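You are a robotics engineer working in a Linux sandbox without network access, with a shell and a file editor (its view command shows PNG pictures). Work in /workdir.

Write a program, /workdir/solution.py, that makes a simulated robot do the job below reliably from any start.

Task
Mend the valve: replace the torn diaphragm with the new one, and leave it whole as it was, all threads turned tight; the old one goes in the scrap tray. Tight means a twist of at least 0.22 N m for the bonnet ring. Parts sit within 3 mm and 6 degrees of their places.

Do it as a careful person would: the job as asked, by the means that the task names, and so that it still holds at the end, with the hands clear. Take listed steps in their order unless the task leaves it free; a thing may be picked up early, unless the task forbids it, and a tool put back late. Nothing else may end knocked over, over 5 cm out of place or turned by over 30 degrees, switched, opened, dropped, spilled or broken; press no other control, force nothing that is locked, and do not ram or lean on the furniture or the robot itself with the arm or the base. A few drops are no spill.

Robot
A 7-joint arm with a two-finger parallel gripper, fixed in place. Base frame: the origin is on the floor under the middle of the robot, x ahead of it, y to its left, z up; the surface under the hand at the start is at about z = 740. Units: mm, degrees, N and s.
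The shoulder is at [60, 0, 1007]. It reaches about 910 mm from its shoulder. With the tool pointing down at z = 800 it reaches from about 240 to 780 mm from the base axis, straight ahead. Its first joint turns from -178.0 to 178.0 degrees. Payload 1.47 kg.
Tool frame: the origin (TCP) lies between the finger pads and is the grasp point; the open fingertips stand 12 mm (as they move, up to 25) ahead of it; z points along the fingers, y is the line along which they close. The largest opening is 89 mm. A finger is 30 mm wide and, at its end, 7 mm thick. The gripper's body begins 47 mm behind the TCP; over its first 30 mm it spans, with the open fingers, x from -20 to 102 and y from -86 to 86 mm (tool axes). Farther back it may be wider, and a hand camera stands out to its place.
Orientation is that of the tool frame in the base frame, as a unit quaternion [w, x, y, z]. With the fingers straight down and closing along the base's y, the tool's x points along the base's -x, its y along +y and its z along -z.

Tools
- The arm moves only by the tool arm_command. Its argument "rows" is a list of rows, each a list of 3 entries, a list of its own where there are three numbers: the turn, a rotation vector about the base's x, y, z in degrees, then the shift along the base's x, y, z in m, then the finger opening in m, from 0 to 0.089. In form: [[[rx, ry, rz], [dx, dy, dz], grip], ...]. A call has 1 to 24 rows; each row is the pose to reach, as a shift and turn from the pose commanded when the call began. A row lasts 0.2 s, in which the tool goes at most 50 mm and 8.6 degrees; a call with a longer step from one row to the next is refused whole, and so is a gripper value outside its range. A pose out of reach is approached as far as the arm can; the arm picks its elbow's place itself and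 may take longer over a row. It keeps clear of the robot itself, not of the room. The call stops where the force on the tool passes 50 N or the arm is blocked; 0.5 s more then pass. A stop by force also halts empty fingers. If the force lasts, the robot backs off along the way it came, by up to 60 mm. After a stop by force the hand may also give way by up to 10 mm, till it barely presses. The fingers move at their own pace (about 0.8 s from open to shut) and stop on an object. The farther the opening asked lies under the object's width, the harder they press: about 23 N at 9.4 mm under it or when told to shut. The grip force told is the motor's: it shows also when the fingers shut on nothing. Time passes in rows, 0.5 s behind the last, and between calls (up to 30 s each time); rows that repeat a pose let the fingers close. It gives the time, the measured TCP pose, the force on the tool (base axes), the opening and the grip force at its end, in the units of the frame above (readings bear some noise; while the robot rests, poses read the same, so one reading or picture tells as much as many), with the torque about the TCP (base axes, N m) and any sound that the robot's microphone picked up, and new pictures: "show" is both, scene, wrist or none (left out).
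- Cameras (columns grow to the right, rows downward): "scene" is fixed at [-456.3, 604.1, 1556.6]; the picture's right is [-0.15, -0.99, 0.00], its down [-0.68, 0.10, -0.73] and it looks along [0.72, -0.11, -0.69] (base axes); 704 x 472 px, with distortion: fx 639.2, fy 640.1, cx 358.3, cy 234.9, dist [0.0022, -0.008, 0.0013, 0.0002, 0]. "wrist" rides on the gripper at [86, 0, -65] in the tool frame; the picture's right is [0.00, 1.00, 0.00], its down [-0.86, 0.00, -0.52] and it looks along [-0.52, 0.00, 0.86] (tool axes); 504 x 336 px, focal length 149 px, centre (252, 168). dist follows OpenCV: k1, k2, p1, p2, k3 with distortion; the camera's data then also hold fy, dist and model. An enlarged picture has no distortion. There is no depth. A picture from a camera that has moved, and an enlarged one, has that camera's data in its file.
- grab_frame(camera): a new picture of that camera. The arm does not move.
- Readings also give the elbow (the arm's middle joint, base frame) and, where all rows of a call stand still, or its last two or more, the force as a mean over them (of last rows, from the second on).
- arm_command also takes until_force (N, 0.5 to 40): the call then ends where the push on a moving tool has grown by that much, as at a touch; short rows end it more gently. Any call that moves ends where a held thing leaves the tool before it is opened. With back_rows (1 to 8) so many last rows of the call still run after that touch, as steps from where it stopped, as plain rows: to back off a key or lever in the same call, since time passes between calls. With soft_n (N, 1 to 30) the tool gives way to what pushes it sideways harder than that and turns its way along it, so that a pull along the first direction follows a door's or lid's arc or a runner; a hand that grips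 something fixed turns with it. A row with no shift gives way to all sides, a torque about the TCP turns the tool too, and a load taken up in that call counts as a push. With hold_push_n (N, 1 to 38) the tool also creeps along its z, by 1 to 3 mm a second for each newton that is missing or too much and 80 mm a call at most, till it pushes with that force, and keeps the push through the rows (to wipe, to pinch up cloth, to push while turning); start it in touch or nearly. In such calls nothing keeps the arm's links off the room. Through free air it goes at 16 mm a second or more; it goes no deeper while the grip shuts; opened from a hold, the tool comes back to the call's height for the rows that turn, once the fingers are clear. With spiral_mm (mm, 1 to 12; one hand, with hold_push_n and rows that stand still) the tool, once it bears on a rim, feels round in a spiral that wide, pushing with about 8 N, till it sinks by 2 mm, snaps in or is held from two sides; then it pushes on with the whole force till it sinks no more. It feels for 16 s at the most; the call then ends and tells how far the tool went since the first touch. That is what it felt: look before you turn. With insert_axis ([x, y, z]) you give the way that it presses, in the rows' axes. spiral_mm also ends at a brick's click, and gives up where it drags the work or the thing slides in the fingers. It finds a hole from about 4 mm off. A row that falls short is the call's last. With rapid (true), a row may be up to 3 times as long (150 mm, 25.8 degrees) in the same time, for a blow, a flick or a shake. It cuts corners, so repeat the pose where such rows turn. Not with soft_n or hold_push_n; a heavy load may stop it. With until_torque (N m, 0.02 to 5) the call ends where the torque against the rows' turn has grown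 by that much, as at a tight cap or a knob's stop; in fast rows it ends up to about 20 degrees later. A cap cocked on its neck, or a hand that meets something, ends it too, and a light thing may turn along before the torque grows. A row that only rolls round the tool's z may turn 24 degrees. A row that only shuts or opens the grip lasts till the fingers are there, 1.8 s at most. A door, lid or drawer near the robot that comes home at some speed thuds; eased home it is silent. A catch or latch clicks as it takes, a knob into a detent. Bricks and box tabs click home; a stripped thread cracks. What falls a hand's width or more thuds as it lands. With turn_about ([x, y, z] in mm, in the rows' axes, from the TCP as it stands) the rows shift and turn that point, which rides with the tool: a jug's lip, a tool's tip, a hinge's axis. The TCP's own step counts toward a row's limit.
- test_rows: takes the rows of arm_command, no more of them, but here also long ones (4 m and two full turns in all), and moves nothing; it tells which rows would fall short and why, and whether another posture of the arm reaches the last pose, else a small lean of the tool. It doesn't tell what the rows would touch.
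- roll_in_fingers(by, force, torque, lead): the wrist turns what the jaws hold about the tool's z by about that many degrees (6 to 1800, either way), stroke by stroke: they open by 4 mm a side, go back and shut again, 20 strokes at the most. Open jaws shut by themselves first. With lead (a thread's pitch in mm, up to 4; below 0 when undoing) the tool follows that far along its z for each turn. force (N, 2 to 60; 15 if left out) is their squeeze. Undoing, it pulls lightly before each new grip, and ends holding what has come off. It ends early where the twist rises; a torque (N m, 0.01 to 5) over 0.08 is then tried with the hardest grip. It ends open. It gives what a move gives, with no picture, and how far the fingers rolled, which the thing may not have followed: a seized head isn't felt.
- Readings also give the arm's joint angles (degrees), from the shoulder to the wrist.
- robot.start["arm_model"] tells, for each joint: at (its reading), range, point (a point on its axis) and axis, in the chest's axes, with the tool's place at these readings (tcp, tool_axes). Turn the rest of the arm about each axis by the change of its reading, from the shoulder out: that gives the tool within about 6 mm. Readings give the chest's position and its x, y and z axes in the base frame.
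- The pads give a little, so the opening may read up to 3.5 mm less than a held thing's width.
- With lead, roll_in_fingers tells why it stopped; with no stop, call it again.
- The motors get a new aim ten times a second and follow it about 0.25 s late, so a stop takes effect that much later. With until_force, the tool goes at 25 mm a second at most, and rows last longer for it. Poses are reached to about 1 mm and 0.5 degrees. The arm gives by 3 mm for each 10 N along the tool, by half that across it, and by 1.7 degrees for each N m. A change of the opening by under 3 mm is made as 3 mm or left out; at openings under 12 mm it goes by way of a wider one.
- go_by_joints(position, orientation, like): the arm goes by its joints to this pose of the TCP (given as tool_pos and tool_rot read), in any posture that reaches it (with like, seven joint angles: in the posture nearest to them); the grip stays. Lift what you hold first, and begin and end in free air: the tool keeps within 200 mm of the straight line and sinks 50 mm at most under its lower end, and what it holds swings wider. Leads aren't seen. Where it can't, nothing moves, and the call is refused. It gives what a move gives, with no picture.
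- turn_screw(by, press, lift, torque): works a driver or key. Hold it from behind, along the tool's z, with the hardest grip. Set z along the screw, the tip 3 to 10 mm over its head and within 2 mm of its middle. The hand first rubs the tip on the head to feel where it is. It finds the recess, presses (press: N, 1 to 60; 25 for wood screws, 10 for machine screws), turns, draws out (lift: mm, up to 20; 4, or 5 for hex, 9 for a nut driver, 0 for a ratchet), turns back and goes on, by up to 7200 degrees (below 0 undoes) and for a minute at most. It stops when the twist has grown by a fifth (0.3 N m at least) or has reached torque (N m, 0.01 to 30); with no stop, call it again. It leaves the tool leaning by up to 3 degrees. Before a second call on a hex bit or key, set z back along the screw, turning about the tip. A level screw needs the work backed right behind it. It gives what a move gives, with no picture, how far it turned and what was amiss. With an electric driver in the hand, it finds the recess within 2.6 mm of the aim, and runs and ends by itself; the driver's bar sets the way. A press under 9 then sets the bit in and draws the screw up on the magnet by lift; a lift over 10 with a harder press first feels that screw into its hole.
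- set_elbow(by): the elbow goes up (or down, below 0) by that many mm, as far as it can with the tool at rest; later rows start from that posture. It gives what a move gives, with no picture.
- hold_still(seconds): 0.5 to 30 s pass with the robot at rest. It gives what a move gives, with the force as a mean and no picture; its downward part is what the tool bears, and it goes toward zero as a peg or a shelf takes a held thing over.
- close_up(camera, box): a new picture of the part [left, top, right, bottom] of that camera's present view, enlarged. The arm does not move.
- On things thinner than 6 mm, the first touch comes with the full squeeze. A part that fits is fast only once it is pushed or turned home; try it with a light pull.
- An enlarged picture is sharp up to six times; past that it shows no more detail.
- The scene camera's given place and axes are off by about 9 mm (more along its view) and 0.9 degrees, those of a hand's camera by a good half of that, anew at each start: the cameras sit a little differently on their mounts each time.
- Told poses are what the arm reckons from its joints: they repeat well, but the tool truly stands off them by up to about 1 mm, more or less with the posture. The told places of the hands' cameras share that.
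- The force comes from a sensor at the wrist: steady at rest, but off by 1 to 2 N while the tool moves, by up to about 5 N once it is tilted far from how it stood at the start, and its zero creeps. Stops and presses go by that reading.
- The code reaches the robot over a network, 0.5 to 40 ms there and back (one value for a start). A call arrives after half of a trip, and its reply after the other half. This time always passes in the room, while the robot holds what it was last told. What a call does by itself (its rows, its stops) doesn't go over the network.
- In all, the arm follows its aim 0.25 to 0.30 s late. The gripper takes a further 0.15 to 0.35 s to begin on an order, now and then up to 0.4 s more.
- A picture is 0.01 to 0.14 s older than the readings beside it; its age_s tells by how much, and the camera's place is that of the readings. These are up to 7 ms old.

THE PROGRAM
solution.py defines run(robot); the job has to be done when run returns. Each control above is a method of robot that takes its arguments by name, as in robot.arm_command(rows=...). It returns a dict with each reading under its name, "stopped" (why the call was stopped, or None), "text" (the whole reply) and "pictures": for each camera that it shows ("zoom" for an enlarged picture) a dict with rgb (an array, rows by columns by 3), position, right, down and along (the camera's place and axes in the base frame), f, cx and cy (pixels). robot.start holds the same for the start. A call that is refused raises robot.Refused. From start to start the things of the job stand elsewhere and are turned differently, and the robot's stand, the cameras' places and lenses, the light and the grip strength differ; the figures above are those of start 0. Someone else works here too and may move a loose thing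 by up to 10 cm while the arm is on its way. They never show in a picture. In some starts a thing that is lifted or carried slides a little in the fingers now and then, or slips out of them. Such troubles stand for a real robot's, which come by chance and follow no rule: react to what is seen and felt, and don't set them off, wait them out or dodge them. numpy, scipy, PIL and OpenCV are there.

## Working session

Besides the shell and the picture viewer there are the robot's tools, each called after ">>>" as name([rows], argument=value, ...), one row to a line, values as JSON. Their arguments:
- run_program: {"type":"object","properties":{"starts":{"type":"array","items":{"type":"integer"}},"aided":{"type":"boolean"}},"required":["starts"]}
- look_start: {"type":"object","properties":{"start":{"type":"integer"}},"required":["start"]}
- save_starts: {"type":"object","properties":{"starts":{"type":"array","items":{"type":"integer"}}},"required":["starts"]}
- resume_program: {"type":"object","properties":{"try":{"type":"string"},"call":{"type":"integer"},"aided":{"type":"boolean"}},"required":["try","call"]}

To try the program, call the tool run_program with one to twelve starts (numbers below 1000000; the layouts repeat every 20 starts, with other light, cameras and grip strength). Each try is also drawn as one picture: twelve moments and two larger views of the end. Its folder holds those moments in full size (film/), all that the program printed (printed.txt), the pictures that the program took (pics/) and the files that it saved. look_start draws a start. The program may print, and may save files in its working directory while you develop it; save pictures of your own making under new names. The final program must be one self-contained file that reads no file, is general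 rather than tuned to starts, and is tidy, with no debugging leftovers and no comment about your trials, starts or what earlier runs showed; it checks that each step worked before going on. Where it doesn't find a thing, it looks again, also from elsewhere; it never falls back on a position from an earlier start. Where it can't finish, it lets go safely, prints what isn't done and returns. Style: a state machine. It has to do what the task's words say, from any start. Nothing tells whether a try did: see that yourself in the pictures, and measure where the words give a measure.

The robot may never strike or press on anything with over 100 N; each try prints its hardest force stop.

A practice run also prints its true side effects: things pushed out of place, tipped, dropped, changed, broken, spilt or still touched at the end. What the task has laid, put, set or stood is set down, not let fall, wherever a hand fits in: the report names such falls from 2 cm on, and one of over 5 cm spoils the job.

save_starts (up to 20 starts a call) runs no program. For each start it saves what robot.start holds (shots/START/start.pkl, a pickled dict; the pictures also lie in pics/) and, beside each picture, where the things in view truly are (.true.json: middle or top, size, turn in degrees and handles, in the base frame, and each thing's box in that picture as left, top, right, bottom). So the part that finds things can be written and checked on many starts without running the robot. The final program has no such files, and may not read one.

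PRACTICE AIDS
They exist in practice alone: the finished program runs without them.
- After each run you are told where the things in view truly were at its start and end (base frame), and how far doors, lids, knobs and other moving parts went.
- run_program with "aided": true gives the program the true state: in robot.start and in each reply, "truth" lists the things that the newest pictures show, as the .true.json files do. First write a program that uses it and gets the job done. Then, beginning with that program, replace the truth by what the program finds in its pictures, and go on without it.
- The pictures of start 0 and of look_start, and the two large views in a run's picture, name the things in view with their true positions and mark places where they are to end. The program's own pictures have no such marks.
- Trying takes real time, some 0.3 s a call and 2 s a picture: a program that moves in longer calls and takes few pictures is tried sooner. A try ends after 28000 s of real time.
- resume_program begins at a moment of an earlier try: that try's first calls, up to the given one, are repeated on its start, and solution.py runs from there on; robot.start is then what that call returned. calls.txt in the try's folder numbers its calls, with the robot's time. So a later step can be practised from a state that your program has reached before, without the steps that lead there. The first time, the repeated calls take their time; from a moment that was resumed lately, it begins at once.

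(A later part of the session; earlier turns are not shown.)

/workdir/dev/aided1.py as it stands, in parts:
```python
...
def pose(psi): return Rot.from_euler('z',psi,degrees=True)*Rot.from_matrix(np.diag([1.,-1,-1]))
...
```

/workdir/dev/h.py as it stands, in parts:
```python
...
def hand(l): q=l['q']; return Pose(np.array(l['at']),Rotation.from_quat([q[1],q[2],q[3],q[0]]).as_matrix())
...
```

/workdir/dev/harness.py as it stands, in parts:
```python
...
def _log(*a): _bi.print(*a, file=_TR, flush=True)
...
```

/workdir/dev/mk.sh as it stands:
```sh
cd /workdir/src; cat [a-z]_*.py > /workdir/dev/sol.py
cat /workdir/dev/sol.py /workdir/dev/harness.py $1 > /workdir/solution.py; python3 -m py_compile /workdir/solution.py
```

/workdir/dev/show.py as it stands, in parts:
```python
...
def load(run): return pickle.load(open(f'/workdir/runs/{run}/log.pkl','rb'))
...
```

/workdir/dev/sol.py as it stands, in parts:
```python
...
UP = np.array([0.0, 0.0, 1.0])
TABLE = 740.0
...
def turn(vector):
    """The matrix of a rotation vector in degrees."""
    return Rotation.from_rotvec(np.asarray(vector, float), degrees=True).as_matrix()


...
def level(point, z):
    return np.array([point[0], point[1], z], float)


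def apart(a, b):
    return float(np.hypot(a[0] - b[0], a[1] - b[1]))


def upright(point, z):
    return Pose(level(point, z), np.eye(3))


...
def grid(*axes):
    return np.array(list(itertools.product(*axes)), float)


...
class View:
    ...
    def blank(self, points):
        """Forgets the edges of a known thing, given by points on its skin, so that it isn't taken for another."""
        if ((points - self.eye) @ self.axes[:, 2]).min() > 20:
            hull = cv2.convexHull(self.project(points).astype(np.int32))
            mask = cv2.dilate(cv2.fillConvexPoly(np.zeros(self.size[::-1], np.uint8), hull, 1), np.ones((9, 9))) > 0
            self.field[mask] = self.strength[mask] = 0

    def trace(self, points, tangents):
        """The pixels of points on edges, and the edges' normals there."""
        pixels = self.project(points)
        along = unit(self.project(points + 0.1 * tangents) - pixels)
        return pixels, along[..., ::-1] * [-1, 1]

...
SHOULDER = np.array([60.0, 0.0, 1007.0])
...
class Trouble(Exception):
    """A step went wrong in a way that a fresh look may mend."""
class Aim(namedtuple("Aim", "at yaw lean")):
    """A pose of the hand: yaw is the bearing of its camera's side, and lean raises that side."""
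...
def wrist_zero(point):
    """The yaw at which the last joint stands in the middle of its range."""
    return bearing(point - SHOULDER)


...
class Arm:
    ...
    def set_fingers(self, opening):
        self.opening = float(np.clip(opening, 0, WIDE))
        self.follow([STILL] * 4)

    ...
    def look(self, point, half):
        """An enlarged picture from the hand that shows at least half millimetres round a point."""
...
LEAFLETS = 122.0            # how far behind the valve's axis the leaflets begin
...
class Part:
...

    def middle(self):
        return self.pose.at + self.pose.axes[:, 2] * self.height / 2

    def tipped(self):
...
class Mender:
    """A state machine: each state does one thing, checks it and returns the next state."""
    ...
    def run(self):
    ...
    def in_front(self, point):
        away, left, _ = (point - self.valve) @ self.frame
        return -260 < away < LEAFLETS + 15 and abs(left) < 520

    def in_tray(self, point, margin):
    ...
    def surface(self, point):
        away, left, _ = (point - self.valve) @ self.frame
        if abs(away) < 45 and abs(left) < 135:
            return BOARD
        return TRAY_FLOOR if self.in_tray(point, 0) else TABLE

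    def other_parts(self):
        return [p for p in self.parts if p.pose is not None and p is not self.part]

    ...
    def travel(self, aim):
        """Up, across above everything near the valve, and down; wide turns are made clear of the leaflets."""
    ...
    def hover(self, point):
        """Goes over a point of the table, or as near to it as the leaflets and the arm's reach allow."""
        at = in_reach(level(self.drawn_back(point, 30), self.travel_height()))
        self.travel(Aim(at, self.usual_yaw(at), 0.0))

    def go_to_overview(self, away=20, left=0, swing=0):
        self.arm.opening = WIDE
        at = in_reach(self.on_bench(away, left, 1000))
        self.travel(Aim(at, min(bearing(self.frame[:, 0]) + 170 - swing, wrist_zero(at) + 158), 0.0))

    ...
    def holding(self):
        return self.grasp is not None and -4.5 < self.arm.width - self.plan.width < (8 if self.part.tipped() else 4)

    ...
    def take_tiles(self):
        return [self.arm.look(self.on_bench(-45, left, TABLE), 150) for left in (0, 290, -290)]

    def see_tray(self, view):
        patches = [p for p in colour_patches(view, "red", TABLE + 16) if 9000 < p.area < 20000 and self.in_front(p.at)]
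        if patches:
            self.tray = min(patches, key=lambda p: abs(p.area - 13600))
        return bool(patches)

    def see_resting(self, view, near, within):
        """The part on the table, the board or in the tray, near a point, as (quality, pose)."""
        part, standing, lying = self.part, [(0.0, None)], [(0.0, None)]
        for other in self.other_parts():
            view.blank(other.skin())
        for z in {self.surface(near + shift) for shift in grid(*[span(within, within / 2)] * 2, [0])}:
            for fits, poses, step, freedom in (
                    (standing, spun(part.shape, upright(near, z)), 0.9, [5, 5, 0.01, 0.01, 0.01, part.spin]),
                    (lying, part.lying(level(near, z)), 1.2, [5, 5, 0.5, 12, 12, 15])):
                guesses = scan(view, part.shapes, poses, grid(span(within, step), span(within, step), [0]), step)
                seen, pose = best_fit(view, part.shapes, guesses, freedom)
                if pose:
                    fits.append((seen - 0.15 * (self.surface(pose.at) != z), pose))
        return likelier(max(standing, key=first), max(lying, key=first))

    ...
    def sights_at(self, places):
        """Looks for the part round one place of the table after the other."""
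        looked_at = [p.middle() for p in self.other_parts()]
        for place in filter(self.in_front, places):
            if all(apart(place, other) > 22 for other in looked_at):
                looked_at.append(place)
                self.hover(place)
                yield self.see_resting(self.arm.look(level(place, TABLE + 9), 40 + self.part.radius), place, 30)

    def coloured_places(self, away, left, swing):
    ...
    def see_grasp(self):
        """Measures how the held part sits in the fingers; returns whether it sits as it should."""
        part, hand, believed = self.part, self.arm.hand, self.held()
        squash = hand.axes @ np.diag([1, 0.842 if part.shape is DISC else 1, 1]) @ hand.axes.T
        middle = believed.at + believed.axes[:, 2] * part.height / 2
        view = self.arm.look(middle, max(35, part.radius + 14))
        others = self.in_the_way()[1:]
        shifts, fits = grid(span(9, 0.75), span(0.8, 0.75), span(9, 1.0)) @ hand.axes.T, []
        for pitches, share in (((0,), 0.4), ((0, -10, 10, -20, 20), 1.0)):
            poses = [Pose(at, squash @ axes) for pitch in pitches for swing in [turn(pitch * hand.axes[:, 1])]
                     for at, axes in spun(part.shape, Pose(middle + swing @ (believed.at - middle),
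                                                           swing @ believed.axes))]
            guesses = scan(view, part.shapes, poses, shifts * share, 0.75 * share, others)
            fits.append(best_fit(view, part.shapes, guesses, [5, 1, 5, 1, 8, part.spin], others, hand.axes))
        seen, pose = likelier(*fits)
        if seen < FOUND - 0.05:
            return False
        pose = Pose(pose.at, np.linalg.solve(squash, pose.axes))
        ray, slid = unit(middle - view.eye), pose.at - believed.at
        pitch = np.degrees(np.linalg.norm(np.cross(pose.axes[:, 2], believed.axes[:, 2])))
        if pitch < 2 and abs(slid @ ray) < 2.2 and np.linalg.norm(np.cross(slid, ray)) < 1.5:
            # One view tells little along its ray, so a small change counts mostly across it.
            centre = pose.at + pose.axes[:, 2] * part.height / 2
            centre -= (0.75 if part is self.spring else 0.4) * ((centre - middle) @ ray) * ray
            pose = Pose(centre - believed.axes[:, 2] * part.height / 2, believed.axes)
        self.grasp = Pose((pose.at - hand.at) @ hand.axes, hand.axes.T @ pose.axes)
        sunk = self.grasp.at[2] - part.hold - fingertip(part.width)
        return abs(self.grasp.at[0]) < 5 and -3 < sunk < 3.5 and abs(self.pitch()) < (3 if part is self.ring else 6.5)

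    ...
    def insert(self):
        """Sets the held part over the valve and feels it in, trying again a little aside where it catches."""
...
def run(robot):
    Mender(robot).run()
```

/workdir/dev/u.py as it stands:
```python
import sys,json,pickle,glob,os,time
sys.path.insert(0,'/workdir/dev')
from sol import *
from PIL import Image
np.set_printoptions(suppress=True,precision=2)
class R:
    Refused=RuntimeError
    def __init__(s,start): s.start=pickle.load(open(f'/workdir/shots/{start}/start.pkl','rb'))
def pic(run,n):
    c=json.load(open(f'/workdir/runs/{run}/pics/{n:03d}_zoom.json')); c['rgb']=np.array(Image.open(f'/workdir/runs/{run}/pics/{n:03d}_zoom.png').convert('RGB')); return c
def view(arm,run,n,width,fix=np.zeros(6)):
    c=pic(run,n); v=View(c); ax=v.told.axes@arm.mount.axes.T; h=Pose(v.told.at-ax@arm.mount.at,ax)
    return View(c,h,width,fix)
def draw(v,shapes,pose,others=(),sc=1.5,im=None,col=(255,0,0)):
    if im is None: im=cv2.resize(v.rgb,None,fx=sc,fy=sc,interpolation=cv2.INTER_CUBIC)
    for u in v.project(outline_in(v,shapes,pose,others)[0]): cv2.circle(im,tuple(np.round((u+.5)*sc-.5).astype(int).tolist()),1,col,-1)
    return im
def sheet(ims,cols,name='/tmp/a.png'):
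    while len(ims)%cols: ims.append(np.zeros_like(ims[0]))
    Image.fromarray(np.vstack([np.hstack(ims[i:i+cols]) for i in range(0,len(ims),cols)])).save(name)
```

>>> run_program(starts=[205,204,201], aided=true)

```text
start 205: the program ran to its end; ended at 548 s after 306 calls; force stops 0; side effects: none; picture: runs/037_start205/film.png
truly, at the start (base frame, mm): new diaphragm middle [73.0, 535.0, 749.0], turned 8.0 degrees; valve bonnet middle [255.0, 537.0, 832.0], turned -45.0 degrees; bonnet ring middle [255.0, 537.0, 811.0], turned -45.0 degrees; scrap tray top [431.0, 318.0, 744.0], turned -45.0 degrees; scrap tray middle [431.0, 318.0, 750.0], turned -45.0 degrees; pickling jar leaflet middle [567.0, 538.0, 873.0], turned 135.0 degrees
truly, at the end (base frame, mm): valve bonnet middle [255.0, 537.0, 832.0], turned -45.0 degrees; bonnet ring middle [255.0, 537.0, 810.0], turned 21.0 degrees; torn diaphragm middle [431.0, 318.0, 753.0], turned -45.0 degrees; scrap tray top [431.0, 318.0, 744.0], turned -45.0 degrees; valve leaflet middle [229.0, 823.0, 873.0], turned -47.0 degrees; pickling jar leaflet middle [567.0, 538.0, 873.0], turned 135.0 degrees; scrap tray middle [431.0, 318.0, 750.0], turned -45.0 degrees
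The bonnet ring bears a twist of 0.33 N m.
The valve is mended.

start 204: the program ran to its end; ended at 539 s after 307 calls; force stops 0; side effects: none; picture: runs/037_start204/film.png
truly, at the start (base frame, mm): new diaphragm middle [374.0, 229.0, 749.0], turned 129.0 degrees; valve bonnet middle [460.0, 150.0, 832.0], turned -90.0 degrees; bonnet ring middle [460.0, 150.0, 811.0], turned -90.0 degrees; scrap tray top [430.0, -130.0, 744.0], turned -90.0 degrees
truly, at the end (base frame, mm): valve bonnet middle [460.0, 150.0, 832.0], turned -90.0 degrees; bonnet ring middle [460.0, 150.0, 810.0], turned -56.0 degrees; torn diaphragm middle [431.0, -129.0, 753.0], turned -100.0 degrees; scrap tray top [430.0, -130.0, 744.0], turned -90.0 degrees; valve leaflet middle [679.0, 370.0, 873.0], turned -90.0 degrees; pickling jar leaflet middle [681.0, -70.0, 873.0], turned 90.0 degrees; scrap tray middle [430.0, -130.0, 750.0], turned -90.0 degrees
The bonnet ring bears a twist of 0.36 N m.
The valve is mended.

start 201: the program ran to its end; ended at 533 s after 297 calls; force stops 0; side effects: none; picture: runs/037_start201/film.png
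truly, at the start (base frame, mm): new diaphragm middle [42.0, 570.0, 749.0], turned 137.0 degrees; valve bonnet middle [219.0, 502.0, 832.0], turned -45.0 degrees; bonnet ring middle [219.0, 502.0, 811.0], turned -45.0 degrees; scrap tray top [396.0, 283.0, 744.0], turned -45.0 degrees; pickling jar leaflet middle [531.0, 503.0, 873.0], turned 135.0 degrees; scrap tray middle [396.0, 283.0, 750.0], turned -45.0 degrees
truly, at the end (base frame, mm): valve bonnet middle [220.0, 501.0, 832.0], turned -45.0 degrees; bonnet ring middle [219.0, 502.0, 810.0], turned -6.0 degrees; torn diaphragm middle [396.0, 284.0, 753.0], turned -45.0 degrees; scrap tray top [396.0, 283.0, 744.0], turned -45.0 degrees; valve leaflet middle [203.0, 792.0, 873.0], turned -46.0 degrees; pickling jar leaflet middle [531.0, 503.0, 873.0], turned 135.0 degrees; scrap tray middle [396.0, 283.0, 750.0], turned -45.0 degrees
The bonnet ring bears a twist of 0.40 N m.
The valve is mended.
```

```bash
cd /workdir; grep -E "CAL|END" runs/037_start205/trace.txt; grep -n "STATE survey" -A10 runs/037_start205/trace.txt | cut -c1-120; cat > dev/res205.py <<'E'
def _hook(m, spy):
    def go():
        arm = m.arm
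        V = _pk.load(open('/workdir/runs/037_start205/views.pkl', 'rb')) if False else None
        arm.mount_error = np.array(FIX); m.valve = np.array(VALVE); m.frame = turn(UP * FRAME)
        m.yaw = min(FRAME + 150, wrist_zero(m.valve) + 150)
        for p in (m.support, m.torn): p.pose, p.in_valve = upright(m.valve, p.seat), True
        m.ring.pose = upright([189, 470], TABLE); m.bonnet.pose = upright([251, 407], TABLE); m.new.pose = upright([73, 535], TABLE)
        m.steps = m.steps[2:]; spy.state = 'search spring'
        m.go_to_overview(); m.take_tiles(); arm.look(arm.hand.at, 1000)
        c = np.array([134.0, 631, 749])
        for d in ((0, 0, 0), (20, 0, 0), (-20, 10, 0), (0, -20, 0)):
            place = c + d; m.hover(place); m.see_resting(arm.look(level(place, TABLE + 9), 49), place, 30)
        m.hover(c); m.see_resting(arm.look(c, 35), c, 20)
        for yaw in (190, 150, 100):
            m.travel(Aim(level(c, TABLE + 75), yaw, 0.0)); m.see_resting(arm.look(c, 49), c, 30); m.see_resting(arm.look(c, 35), c, 20)
    m.run = go
_A = Arm.__init__
def _init(self, robot):
    if 'wrist' not in robot.start.get('pictures', {}):
        robot.start = robot.arm_command(rows=[[[0, 0, 0], [0, 0, 0], robot.start['grip_width'] / 1000 if robot.start['grip_width'] < 89 else 0.089]], show='both')
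    _A(self, robot)
Arm.__init__ = _init
E
python3 - <<'E'
import pickle
V=pickle.load(open('/workdir/runs/037_start205/views.pkl','rb'))
fr=open('/workdir/runs/037_start205/trace.txt').read().split()[-1]
open('/workdir/dev/res205.py','a').write(f"FIX={V[15]['fix'].tolist()}\nVALVE={V[15]['valve'].tolist()}\nFRAME={fr}\n")
E
sh dev/mk.sh /workdir/dev/res205.py
```

```text
   CAL [ 3.21 -4.51 -1.5  -0.15  0.27  0.1 ] [254.6 537.6 812. ] [0.58 0.69] lastq 0.7
   CAL [ 2.75 -5.15 -1.46 -0.32  0.38  0.18] [254.53 537.51 812.  ] [0.58 0.69 0.69 0.63 0.65 0.55] lastq 0.57
END 306 calls 548.4 s; frame 45.10439607244515
23:STATE survey bonnet ring -> table tries 0 call 18
24-  19 t32 arm_ 5x[-0.4, 0.3, 122.7]  at[254.3, 537.9, 1000.3] F[0.1, -0.2, 0.1] T[0.04, 0.01, 0.01] g88.7/0 J[19, 8, -
25-  20 look
26-  21 t34 arm_ 3x[14.3, 13.8, -0.3]  at[268.0, 551.6, 999.6] F[0.3, 0.2, 0.2] T[-0.02, 0.04, 0.0] g88.7/0 J[23, 6, -2,
27-  22 look
28-  23 look
29-  24 look
30-  25 look
31-STATE locate bonnet ring -> table tries 0 call 25
32-  26 t36 arm_ 6x[-13.5, -14.1, -111.6]  at[254.6, 537.0, 887.5] F[0.1, 0.3, -0.1] T[-0.02, 0.01, 0.01] g74.8/0 J[24, 
33-  27 t36 arm_ 2x[-0.1, 0.5, -21.3]  at[254.6, 538.3, 866.7] F[0.2, 0.1, -0.2] T[-0.01, 0.03, 0.01] g74.8/0 J[25, 2, -
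```

>>> resume_program(try="036_start205", call=89, aided=true)

```text
start 205: the program ran to its end; ended at 276 s after 28 calls; force stops 0; side effects: none; picture: runs/038_start205/film.png
truly, at the start (base frame, mm): new diaphragm middle [73.0, 535.0, 749.0], turned 8.0 degrees; valve bonnet middle [255.0, 537.0, 832.0], turned -45.0 degrees; bonnet ring middle [255.0, 537.0, 811.0], turned -45.0 degrees; scrap tray top [431.0, 318.0, 744.0], turned -45.0 degrees; scrap tray middle [431.0, 318.0, 750.0], turned -45.0 degrees; pickling jar leaflet middle [567.0, 538.0, 873.0], turned 135.0 degrees
truly, at the end (base frame, mm): new diaphragm middle [73.0, 535.0, 749.0], turned 8.0 degrees; support ring middle [255.0, 537.0, 814.0], turned -45.0 degrees; valve spring middle [134.0, 631.0, 749.0], turned -133.0 degrees; valve bonnet middle [251.0, 407.0, 760.0], turned -45.0 degrees; bonnet ring middle [189.0, 470.0, 751.0], turned -154.0 degrees; torn diaphragm middle [255.0, 537.0, 813.0], turned -45.0 degrees; scrap tray top [431.0, 318.0, 744.0], turned -45.0 degrees; valve leaflet middle [229.0, 823.0, 873.0], turned -47.0 degrees; scrap tray middle [431.0, 318.0, 750.0], turned -45.0 degrees; pickling jar leaflet middle [567.0, 538.0, 873.0], turned 135.0 degrees
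```

```bash
cd /workdir; grep -E "see_|Trace|Error" runs/038_start205/trace.txt | cut -c1-140; ls runs/038_start205/pics | grep png | tr '\n' ' '; python3 - <<'E'
import sys; sys.path.insert(0,'/workdir/dev')
from u import *
P=sorted(glob.glob('/workdir/runs/038_start205/pics/*_zoom.png'))
ims=[np.array(Image.open(P[i]).convert('RGB')) for i in (0,1,4,8,10,14)]
sheet(ims,3)
E
```

```text
   see_resting q 0.41 at [145.5 619.6 749. ] tilt 89.9 TRUE [134.0, 631.0, 749.0] tilt 90 yaw -133.0 cpu 6.1
   see_resting q 0.38 at [127.3 636.2 748.9] tilt 89.0 TRUE [134.0, 631.0, 749.0] tilt 90 yaw -133.0 cpu 6.6
   see_resting q 0.37 at [126.2 637.3 749. ] tilt 90.1 TRUE [134.0, 631.0, 749.0] tilt 90 yaw -133.0 cpu 6.5
   see_resting q 0.25 at [146. 619. 749.] tilt 89.5 TRUE [134.0, 631.0, 749.0] tilt 90 yaw -133.0 cpu 6.4
   see_resting q 0.44 at [123.7 639.7 749. ] tilt 90.5 TRUE [134.0, 631.0, 749.0] tilt 90 yaw -133.0 cpu 2.6
   see_resting q 0.35 at [144.7 619.4 749.1] tilt 89.5 TRUE [134.0, 631.0, 749.0] tilt 90 yaw -133.0 cpu 6.2
   see_resting q 0.47 at [123.5 639.7 749. ] tilt 90.4 TRUE [134.0, 631.0, 749.0] tilt 90 yaw -133.0 cpu 2.4
   see_resting q 0.34 at [144.6 619.5 749.2] tilt 89.2 TRUE [134.0, 631.0, 749.0] tilt 90 yaw -133.0 cpu 6.3
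   see_resting q 0.39 at [123.7 639.8 748.9] tilt 90.1 TRUE [134.0, 631.0, 749.0] tilt 90 yaw -133.0 cpu 2.6
   see_resting q 0.40 at [123.8 639.6 749. ] tilt 90.1 TRUE [134.0, 631.0, 749.0] tilt 90 yaw -133.0 cpu 6.5
   see_resting q 0.48 at [142.5 621.6 749. ] tilt 89.9 TRUE [134.0, 631.0, 749.0] tilt 90 yaw -133.0 cpu 2.5
109_scene.png 109_wrist.png 110_zoom.png 111_zoom.png 112_zoom.png 113_zoom.png 115_zoom.png 117_zoom.png 120_zoom.png 122_zoom.png 125_zoom.png 127_zoom.png 128_zoom.png 133_zoom.png 134_zoom.png 139_zoom.png 140_zoom.png 
```

View /tmp/a.png

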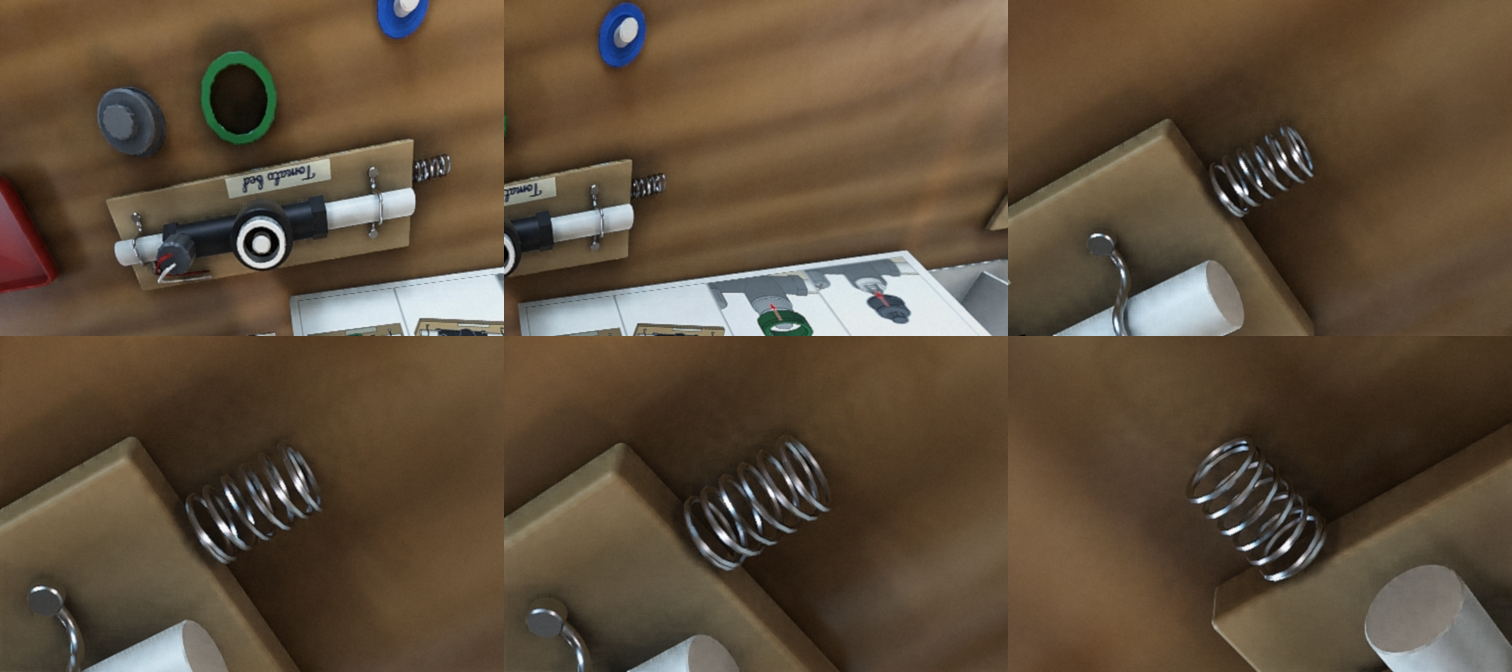

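```bash
cd /workdir; python3 - <<'E'
p='src/d_job.py'; s=open(p).read()
def rep(a,b):
    global s
    assert s.count(a)==1,(s.count(a),a); s=s.replace(a,b)
rep('''    def middle(self):
        return self.pose.at + self.pose.axes[:, 2] * self.height / 2
''','''    def middle(self, pose=None):
        at, axes = pose or self.pose
        return at + axes[:, 2] * self.height / 2
''')
rep("(self.surface(pose.at) != z)","(self.surface(part.middle(pose)) != z)")
rep("        middle = believed.at + believed.axes[:, 2] * part.height / 2\n","        middle = part.middle(believed)\n")
rep("            centre = pose.at + pose.axes[:, 2] * part.height / 2\n","            centre = part.middle(pose)\n")
rep("        return -260 < away < LEAFLETS + 15 and abs(left) < 520\n","        return -260 < away < LEAFLETS + 15 and abs(left) < 520 and apart(point, SHOULDER) < 800\n")
rep('''        """Looks for the part round one place of the table after the other."""
        looked_at = [p.middle() for p in self.other_parts()]
''','''        """Looks for the part round one place of the table after the other, and closer where it may be."""
        part, looked_at = self.part, [p.middle() for p in self.other_parts()]
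''')
rep('''                yield self.see_resting(self.arm.look(level(place, TABLE + 9), 40 + self.part.radius), place, 30)
''','''                seen, pose = self.see_resting(self.arm.look(level(place, TABLE + 9), 40 + part.radius), place, 30)
                if seen > part.likely - 0.15 and self.in_front(pose.at):
                    middle = part.middle(pose)
                    self.hover(middle)
                    yield self.see_resting(self.arm.look(middle, 26 + part.radius), middle, 20)
''')
open(p,'w').write(s)
s=open('dev/res205.py').read()
a=s.index("        m.go_to_overview(); m.take_tiles()"); b=s.index("    m.run = go")
s=s[:a]+'''        m.go_to_overview(); m.overview = arm.look(arm.hand.at, 1000); m.see_tray(m.overview); m.tiles = m.take_tiles()
        for t in m.tiles: t.blank(grid([-20, 20], [-20, 20], [0, 18]) + [134, 631, 740])
        m.spring.pose = upright([180, 590], 830); m.find_valve = m.search
        Mender.run(m)
'''+s[b:]
open('dev/res205.py','w').write(s)
E
sh dev/mk.sh /workdir/dev/res205.py; awk 'length>120' dev/sol.py
```

```text
(no output)
```

>>> resume_program(try="036_start205", call=89, aided=true)

```text
start 205: the program ran to its end; ended at 595 s after 237 calls; force stops 0; side effects: none; picture: runs/039_start205/film.png
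truly, at the start (base frame, mm): new diaphragm middle [73.0, 535.0, 749.0], turned 8.0 degrees; valve bonnet middle [255.0, 537.0, 832.0], turned -45.0 degrees; bonnet ring middle [255.0, 537.0, 811.0], turned -45.0 degrees; scrap tray top [431.0, 318.0, 744.0], turned -45.0 degrees; scrap tray middle [431.0, 318.0, 750.0], turned -45.0 degrees; pickling jar leaflet middle [567.0, 538.0, 873.0], turned 135.0 degrees
truly, at the end (base frame, mm): valve bonnet middle [254.0, 537.0, 832.0], turned -44.0 degrees; bonnet ring middle [255.0, 537.0, 810.0], turned 20.0 degrees; torn diaphragm middle [432.0, 320.0, 753.0], turned -46.0 degrees; scrap tray top [431.0, 318.0, 744.0], turned -45.0 degrees; valve leaflet middle [229.0, 823.0, 873.0], turned -47.0 degrees; pickling jar leaflet middle [567.0, 538.0, 873.0], turned 135.0 degrees; scrap tray middle [431.0, 318.0, 750.0], turned -45.0 degrees
The bonnet ring bears a twist of 0.44 N m.
The valve is mended.
```

```bash
cd /workdir; grep -E "STATE|see_" runs/039_start205/trace.txt | head -24 | cut -c1-130; cat > dev/slip2.py <<'E'
def _hook(m, spy):
    rng = np.random.default_rng(int(abs(spy.start['tool_pos'][0] * 100 + spy.start['tool_pos'][1] * 7)))
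    left = [3]; arm = m.arm; orig = arm.move; done = set()
    def move(aim, step=40.0, **g):
        key = (m.part.name, m.goal)
        if left[0] and not g and m.holding() and np.linalg.norm(aim.at - arm.aim.at) > 40 and key not in done:
            s = rng.uniform(0.3, 1); mid = Aim(*(p + s * (q - p) for p, q in zip(arm.aim, aim)))
            if apart(mid.at, m.valve) > 75:
                done.add(key)
                if rng.random() < (0.7 if m.part is m.spring else 0.35):
                    left[0] -= 1; orig(mid, step); shut = arm.opening
                    _log('SABOTAGE', key, 'from valve', ((arm.aim.at - m.valve) @ m.frame).round())
                    arm.set_fingers(arm.width + 10); arm.set_fingers(shut)
                    raise Trouble('SIM slip ' + m.part.name)
        return orig(aim, step, **g)
    arm.move = move
E
sh dev/mk.sh /workdir/dev/slip2.py
```

```text
STATE search spring -> table tries 0 call 5
   see_resting q 0.39 at [145.6 619.9 749. ] tilt 90.0 TRUE [134.0, 631.0, 749.0] tilt 90 yaw -133.0 cpu 6.1
   see_resting q 0.47 at [123.8 639.6 749. ] tilt 90.5 TRUE [134.0, 631.0, 749.0] tilt 90 yaw -133.0 cpu 2.6
STATE locate spring -> table tries 1 call 13
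   see_resting q 0.42 at [142.8 622.  748.9] tilt 89.7 TRUE [134.0, 631.0, 749.0] tilt 90 yaw -133.0 cpu 7.7
   see_resting q 0.43 at [142.6 621.7 748.8] tilt 89.7 TRUE [134.0, 631.0, 749.0] tilt 90 yaw -133.0 cpu 2.3
STATE grip spring -> table tries 1 call 18
STATE lift spring -> table tries 1 call 22
STATE park spring -> table tries 1 call 23
   see_grasp False grasp [-20.04   0.44  29.89] pitch 69.7 foot [ 38.8 619.  787.8] q 0.67 TRUE [39.0, 619.0, 801.0] tilt 1 yaw -1
STATE check_resting spring -> table tries 1 call 33
   see_resting q 0.54 at [ 39.  617.9 740. ] tilt 0.0 TRUE [39.0, 618.0, 753.0] tilt 0 yaw -142.0 cpu 1.3
STATE next_step spring -> table tries 1 call 34
STATE locate support ring -> table tries 0 call 34
   see_in_valve q 0.78 at [254.5 537.4 807. ] tilt 0.2 TRUE [255.0, 537.0, 814.0] tilt 0 yaw -45.0 cpu 0.1
   see_seat [254.6  537.47 812.  ] q 0.58 TRUE [255.0, 537.0, 814.0] tilt 0 yaw -45.0 cpu 0.1
STATE grip support ring -> table tries 0 call 38
STATE lift support ring -> table tries 0 call 43
STATE park support ring -> table tries 0 call 44
   see_grasp True grasp [-0.2   0.09 32.2 ] pitch 0.7 foot [293.3 322.2 788.3] q 0.80 TRUE [293.0, 322.0, 796.0] tilt 0 yaw -45.0 
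STATE check_resting support ring -> table tries 0 call 53
   see_resting q 0.92 at [293.8 322.7 740. ] tilt 0.0 TRUE [294.0, 323.0, 747.0] tilt 0 yaw -45.0 cpu 0.6
STATE next_step support ring -> table tries 0 call 54
STATE locate torn diaphragm -> tray tries 0 call 54
```

>>> run_program(starts=[141,142,143,144,145,146,147,148,149,150,151,152], aided=true)

```text
start 141: the program ran to its end; ended at 759 s after 437 calls; force stops 0; side effects: none; picture: runs/040_start141/film.png
truly, at the start (base frame, mm): new diaphragm middle [42.0, 570.0, 749.0], turned 137.0 degrees; valve bonnet middle [219.0, 502.0, 832.0], turned -45.0 degrees; bonnet ring middle [219.0, 502.0, 811.0], turned -45.0 degrees; scrap tray top [396.0, 283.0, 744.0], turned -45.0 degrees; valve leaflet middle [203.0, 792.0, 873.0], turned -46.0 degrees
truly, at the end (base frame, mm): valve bonnet middle [219.0, 502.0, 832.0], turned -43.0 degrees; bonnet ring middle [219.0, 502.0, 810.0], turned -8.0 degrees; torn diaphragm middle [397.0, 283.0, 753.0], turned -46.0 degrees; scrap tray top [396.0, 283.0, 744.0], turned -45.0 degrees; valve leaflet middle [203.0, 792.0, 873.0], turned -46.0 degrees; pickling jar leaflet middle [531.0, 503.0, 873.0], turned 135.0 degrees; scrap tray middle [396.0, 283.0, 750.0], turned -45.0 degrees
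park: SIM slip bonnet
park: SIM slip spring
park: stopped in row 10: the force on the tool changed by as much as was asked; the commanded pose now lies on the row's line, as far along as the tool got
park: stopped in row 10: the force on the tool changed by as much as was asked; the commanded pose now lies on the row's line, as far along as the tool got
insert: SIM slip spring
The bonnet ring bears a twist of 0.40 N m.
The valve is mended.

start 142: the program ran to its end; ended at 522 s after 255 calls; force stops 0; side effects: none; picture: runs/040_start142/film.png
truly, at the start (base frame, mm): new diaphragm middle [367.0, 418.0, 749.0], turned -71.0 degrees; valve bonnet middle [510.0, 300.0, 832.0], turned -90.0 degrees; bonnet ring middle [510.0, 300.0, 811.0], turned -90.0 degrees; scrap tray top [480.0, 20.0, 744.0], turned -90.0 degrees; scrap tray middle [480.0, 20.0, 750.0], turned -90.0 degrees; pickling jar leaflet middle [731.0, 80.0, 873.0], turned 90.0 degrees
truly, at the end (base frame, mm): new diaphragm middle [367.0, 418.0, 749.0], turned -71.0 degrees; support ring middle [456.0, 104.0, 757.0], turned -137.0 degrees; valve spring middle [461.0, 495.0, 753.0], turned -90.0 degrees; valve bonnet middle [414.0, 213.0, 760.0], turned -92.0 degrees; bonnet ring middle [416.0, 301.0, 751.0], turned 126.0 degrees; torn diaphragm middle [510.0, 300.0, 813.0], turned -90.0 degrees; scrap tray top [483.0, 21.0, 744.0], turned -91.0 degrees; scrap tray middle [483.0, 21.0, 750.0], turned -91.0 degrees; pickling jar leaflet middle [731.0, 80.0, 873.0], turned 90.0 degrees
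park: SIM slip support ring
grip: stopped in row 6: the force on the tool changed by as much as was asked; the commanded pose now lies on the row's line, as far along as the tool got
grip: stopped in row 6: the force on the tool changed by as much as was asked; the commanded pose now lies on the row's line, as far along as the tool got
grip: stopped in row 6: the force on the tool changed by as much as was asked; the commanded pose now lies on the row's line, as far along as the tool got
grip: stopped in row 6: the force on the tool changed by as much as was asked; the commanded pose now lies on the row's line, as far along as the tool got
grip: stopped in row 6: the force on the tool changed by as much as was asked; the commanded pose now lies on the row's line, as far along as the tool got
grip: stopped in row 5: the force on the tool changed by as much as was asked; the commanded pose now lies on the row's line, as far along as the tool got
grip: stopped in row 5: the force on the tool changed by as much as was asked; the commanded pose now lies on the row's line, as far along as the tool got
grip: stopped in row 6: the force on the tool changed by as much as was asked; the commanded pose now lies on the row's line, as far along as the tool got
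grip: stopped in row 5: the force on the tool changed by as much as was asked; the commanded pose now lies on the row's line, as far along as the tool got
grip: stopped in row 5: the force on the tool changed by as much as was asked; the commanded pose now lies on the row's line, as far along as the tool got
grip: stopped in row 5: the force on the tool changed by as much as was asked; the commanded pose now lies on the row's line, as far along as the tool got
Stopped: stopped in row 5: the force on the tool changed by as much as was asked; the commanded pose now lies on the row's line, as far along as the tool got. Not done: support ring to the table, torn diaphragm to the tray, new diaphragm to the valve, support ring to the valve, spring to the valve, bonnet to the valve, bonnet ring to the valve.

start 143: the program ran to its end; ended at 749 s after 428 calls; force stops 0; side effects: none; picture: runs/040_start143/film.png
truly, at the start (base frame, mm): new diaphragm middle [55.0, 596.0, 749.0], turned -5.0 degrees; valve bonnet middle [219.0, 502.0, 832.0], turned -45.0 degrees; bonnet ring middle [219.0, 502.0, 811.0], turned -45.0 degrees; scrap tray top [133.0, 438.0, 744.0], turned -35.0 degrees; scrap tray middle [133.0, 438.0, 750.0], turned -35.0 degrees; pickling jar leaflet middle [531.0, 503.0, 873.0], turned 135.0 degrees
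truly, at the end (base frame, mm): valve bonnet middle [219.0, 502.0, 832.0], turned -45.0 degrees; bonnet ring middle [219.0, 502.0, 810.0], turned -10.0 degrees; torn diaphragm middle [127.0, 438.0, 753.0], turned -39.0 degrees; scrap tray top [133.0, 438.0, 744.0], turned -35.0 degrees; scrap tray middle [133.0, 438.0, 750.0], turned -35.0 degrees; valve leaflet middle [218.0, 812.0, 873.0], turned -45.0 degrees; pickling jar leaflet middle [531.0, 503.0, 873.0], turned 135.0 degrees
discard: SIM slip torn diaphragm
insert: SIM slip new diaphragm
insert: SIM slip spring
The bonnet ring bears a twist of 0.34 N m.
The valve is mended.

start 144: the program ran to its end; ended at 717 s after 440 calls; force stops 0; side effects: none; picture: runs/040_start144/film.png
truly, at the start (base frame, mm): new diaphragm middle [374.0, 229.0, 749.0], turned 129.0 degrees; valve bonnet middle [460.0, 150.0, 832.0], turned -90.0 degrees; bonnet ring middle [460.0, 150.0, 811.0], turned -90.0 degrees; scrap tray top [430.0, -130.0, 744.0], turned -90.0 degrees; scrap tray middle [430.0, -130.0, 750.0], turned -90.0 degrees; pickling jar leaflet middle [681.0, -70.0, 873.0], turned 90.0 degrees
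truly, at the end (base frame, mm): valve bonnet middle [460.0, 150.0, 832.0], turned -90.0 degrees; bonnet ring middle [460.0, 150.0, 810.0], turned -55.0 degrees; torn diaphragm middle [430.0, -129.0, 753.0], turned -56.0 degrees; scrap tray top [430.0, -130.0, 744.0], turned -90.0 degrees; valve leaflet middle [679.0, 370.0, 873.0], turned -90.0 degrees; pickling jar leaflet middle [681.0, -70.0, 873.0], turned 90.0 degrees; scrap tray middle [430.0, -130.0, 750.0], turned -90.0 degrees
park: SIM slip support ring
discard: SIM slip torn diaphragm
insert: SIM slip new diaphragm
The bonnet ring bears a twist of 0.37 N m.
The valve is mended.

start 145: the program ran to its end; ended at 697 s after 433 calls; force stops 0; side effects: none; picture: runs/040_start145/film.png
truly, at the start (base frame, mm): new diaphragm middle [73.0, 535.0, 749.0], turned 8.0 degrees; valve bonnet middle [255.0, 537.0, 832.0], turned -45.0 degrees; bonnet ring middle [255.0, 537.0, 811.0], turned -45.0 degrees; scrap tray top [431.0, 318.0, 744.0], turned -45.0 degrees; valve leaflet middle [229.0, 823.0, 873.0], turned -47.0 degrees
truly, at the end (base frame, mm): valve bonnet middle [254.0, 537.0, 832.0], turned -45.0 degrees; bonnet ring middle [255.0, 537.0, 810.0], turned 23.0 degrees; torn diaphragm middle [431.0, 318.0, 753.0], turned -46.0 degrees; scrap tray top [431.0, 318.0, 744.0], turned -45.0 degrees; valve leaflet middle [229.0, 823.0, 873.0], turned -47.0 degrees; pickling jar leaflet middle [567.0, 538.0, 873.0], turned 135.0 degrees; scrap tray middle [431.0, 318.0, 750.0], turned -45.0 degrees
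park: SIM slip spring
park: SIM slip support ring
insert: SIM slip new diaphragm
grip: the fingers missed the support ring
The bonnet ring bears a twist of 0.33 N m.
The valve is mended.

start 146: the program ran to its end; ended at 662 s after 371 calls; force stops 0; side effects: sv support on the floor; picture: runs/040_start146/film.png
truly, at the start (base frame, mm): new diaphragm middle [398.0, 498.0, 749.0], turned 156.0 degrees; valve bonnet middle [460.0, 300.0, 832.0], turned -90.0 degrees; bonnet ring middle [460.0, 300.0, 811.0], turned -90.0 degrees; scrap tray top [430.0, 20.0, 744.0], turned -90.0 degrees; scrap tray middle [430.0, 20.0, 750.0], turned -90.0 degrees; pickling jar leaflet middle [681.0, 80.0, 873.0], turned 90.0 degrees
truly, at the end (base frame, mm): 
park: SIM slip bonnet ring
park: SIM slip spring
park: SIM slip support ring
Stopped: the support ring isn't to be found. Not done: support ring to the table, torn diaphragm to the tray, new diaphragm to the valve, support ring to the valve, spring to the valve, bonnet to the valve, bonnet ring to the valve.

start 147: the program ran to its end; ended at 696 s after 410 calls; force stops 0; side effects: none; picture: runs/040_start147/film.png
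truly, at the start (base frame, mm): new diaphragm middle [101.0, 509.0, 749.0], turned -73.0 degrees; valve bonnet middle [113.0, 608.0, 832.0], turned -45.0 degrees; bonnet ring middle [113.0, 608.0, 811.0], turned -45.0 degrees; scrap tray top [290.0, 389.0, 744.0], turned -45.0 degrees
truly, at the end (base frame, mm): valve bonnet middle [113.0, 608.0, 832.0], turned -45.0 degrees; bonnet ring middle [113.0, 608.0, 810.0], turned -6.0 degrees; torn diaphragm middle [290.0, 390.0, 753.0], turned -45.0 degrees; scrap tray top [290.0, 389.0, 744.0], turned -45.0 degrees; valve leaflet middle [112.0, 918.0, 873.0], turned -45.0 degrees; pickling jar leaflet middle [425.0, 609.0, 873.0], turned 135.0 degrees; scrap tray middle [290.0, 389.0, 750.0], turned -45.0 degrees
park: SIM slip bonnet ring
park: SIM slip support ring
grip: the fingers missed the support ring
grip: the fingers missed the support ring
insert: SIM slip new diaphragm
The bonnet ring bears a twist of 0.41 N m.
The valve is mended.

start 148: the program ran to its end; ended at 707 s after 411 calls; force stops 0; side effects: none; picture: runs/040_start148/film.png
truly, at the start (base frame, mm): new diaphragm middle [372.0, 434.0, 749.0], turned 76.0 degrees; valve bonnet middle [510.0, 200.0, 832.0], turned -90.0 degrees; bonnet ring middle [510.0, 200.0, 811.0], turned -90.0 degrees; scrap tray top [480.0, -80.0, 744.0], turned -90.0 degrees; scrap tray middle [480.0, -80.0, 750.0], turned -90.0 degrees; valve leaflet middle [729.0, 420.0, 873.0], turned -90.0 degrees; pickling jar leaflet middle [731.0, -20.0, 873.0], turned 90.0 degrees
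truly, at the end (base frame, mm): valve bonnet middle [509.0, 200.0, 832.0], turned -90.0 degrees; bonnet ring middle [510.0, 200.0, 810.0], turned -50.0 degrees; torn diaphragm middle [480.0, -80.0, 753.0], turned -93.0 degrees; scrap tray top [480.0, -80.0, 744.0], turned -90.0 degrees; valve leaflet middle [729.0, 420.0, 873.0], turned -90.0 degrees; pickling jar leaflet middle [731.0, -20.0, 873.0], turned 90.0 degrees; scrap tray middle [480.0, -80.0, 750.0], turned -90.0 degrees
park: SIM slip spring
park: SIM slip support ring
insert: SIM slip spring
The bonnet ring bears a twist of 0.36 N m.
The valve is mended.

start 149: the program ran to its end; ended at 619 s after 349 calls; force stops 0; side effects: sv worn was dropped, not set down; picture: runs/040_start149/film.png
truly, at the start (base frame, mm): new diaphragm middle [194.0, 544.0, 749.0], turned 152.0 degrees; valve bonnet middle [325.0, 537.0, 832.0], turned -45.0 degrees; bonnet ring middle [325.0, 537.0, 811.0], turned -45.0 degrees; scrap tray top [502.0, 318.0, 744.0], turned -45.0 degrees
truly, at the end (base frame, mm): valve bonnet middle [326.0, 537.0, 832.0], turned -44.0 degrees; bonnet ring middle [325.0, 537.0, 810.0], turned 19.0 degrees; torn diaphragm middle [502.0, 318.0, 753.0], turned -35.0 degrees; scrap tray top [502.0, 318.0, 744.0], turned -45.0 degrees; valve leaflet middle [325.0, 848.0, 873.0], turned -45.0 degrees; pickling jar leaflet middle [637.0, 538.0, 873.0], turned 135.0 degrees; scrap tray middle [502.0, 318.0, 750.0], turned -45.0 degrees
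park: SIM slip spring
discard: SIM slip torn diaphragm
The bonnet ring bears a twist of 0.47 N m.
The valve is mended.

start 150: the program ran to its end; ended at 673 s after 408 calls; force stops 0; side effects: none; picture: runs/040_start150/film.png
truly, at the start (base frame, mm): new diaphragm middle [536.0, 510.0, 749.0], turned -169.0 degrees; valve bonnet middle [460.0, 300.0, 832.0], turned -90.0 degrees; bonnet ring middle [460.0, 300.0, 811.0], turned -90.0 degrees; scrap tray top [430.0, 20.0, 744.0], turned -90.0 degrees; scrap tray middle [430.0, 20.0, 750.0], turned -90.0 degrees; pickling jar leaflet middle [681.0, 80.0, 873.0], turned 90.0 degrees
truly, at the end (base frame, mm): valve bonnet middle [460.0, 300.0, 832.0], turned -90.0 degrees; bonnet ring middle [460.0, 300.0, 810.0], turned -60.0 degrees; torn diaphragm middle [431.0, 21.0, 753.0], turned -91.0 degrees; scrap tray top [430.0, 20.0, 744.0], turned -90.0 degrees; valve leaflet middle [679.0, 520.0, 873.0], turned -90.0 degrees; pickling jar leaflet middle [681.0, 80.0, 873.0], turned 90.0 degrees; scrap tray middle [430.0, 20.0, 750.0], turned -90.0 degrees
park: SIM slip spring
insert: SIM slip new diaphragm
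insert: SIM slip spring
The bonnet ring bears a twist of 0.38 N m.
The valve is mended.

start 151: the program ran to its end; ended at 413 s after 232 calls; force stops 0; side effects: none; picture: runs/040_start151/film.png
truly, at the start (base frame, mm): new diaphragm middle [137.0, 374.0, 749.0], turned 57.0 degrees; valve bonnet middle [255.0, 467.0, 832.0], turned -45.0 degrees; bonnet ring middle [255.0, 467.0, 811.0], turned -45.0 degrees; scrap tray top [431.0, 247.0, 744.0], turned -45.0 degrees
truly, at the end (base frame, mm): new diaphragm middle [137.0, 374.0, 749.0], turned 57.0 degrees; support ring middle [255.0, 467.0, 814.0], turned -45.0 degrees; valve spring middle [255.0, 467.0, 820.0], turned -45.0 degrees; valve bonnet middle [84.0, 511.0, 760.0], turned 179.0 degrees; bonnet ring middle [229.0, 357.0, 751.0], turned -178.0 degrees; torn diaphragm middle [255.0, 467.0, 813.0], turned -45.0 degrees; scrap tray top [431.0, 247.0, 744.0], turned -45.0 degrees; valve leaflet middle [266.0, 792.0, 873.0], turned -45.0 degrees; scrap tray middle [431.0, 247.0, 750.0], turned -45.0 degrees
park: SIM slip bonnet
grip: the fingers missed the bonnet
locate: the arm fell short of its aim
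locate: the arm fell short of its aim
locate: the arm fell short of its aim
locate: the arm fell short of its aim
locate: the arm fell short of its aim
locate: the arm fell short of its aim
locate: the arm fell short of its aim
locate: the arm fell short of its aim
locate: the arm fell short of its aim
locate: the arm fell short of its aim
locate: the arm fell short of its aim
locate: the arm fell short of its aim
locate: the arm fell short of its aim
Stopped: the arm fell short of its aim. Not done: spring to the table, support ring to the table, torn diaphragm to the tray, new diaphragm to the valve, support ring to the valve, spring to the valve, bonnet to the valve, bonnet ring to the valve.

start 152: the program ran to its end; ended at 611 s after 336 calls; force stops 0; side effects: none; picture: runs/040_start152/film.png
truly, at the start (base frame, mm): new diaphragm middle [9.0, 556.0, 749.0], turned 116.0 degrees; valve bonnet middle [184.0, 537.0, 832.0], turned -45.0 degrees; bonnet ring middle [184.0, 537.0, 811.0], turned -45.0 degrees; scrap tray top [361.0, 318.0, 744.0], turned -45.0 degrees
truly, at the end (base frame, mm): valve bonnet middle [184.0, 537.0, 832.0], turned -42.0 degrees; bonnet ring middle [184.0, 537.0, 810.0], turned -10.0 degrees; torn diaphragm middle [360.0, 320.0, 753.0], turned -45.0 degrees; scrap tray top [361.0, 318.0, 744.0], turned -45.0 degrees; valve leaflet middle [169.0, 832.0, 873.0], turned -46.0 degrees; pickling jar leaflet middle [496.0, 538.0, 873.0], turned 135.0 degrees; scrap tray middle [361.0, 318.0, 750.0], turned -45.0 degrees
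insert: SIM slip new diaphragm
insert: SIM slip spring
The bonnet ring bears a twist of 0.40 N m.
The valve is mended.
```

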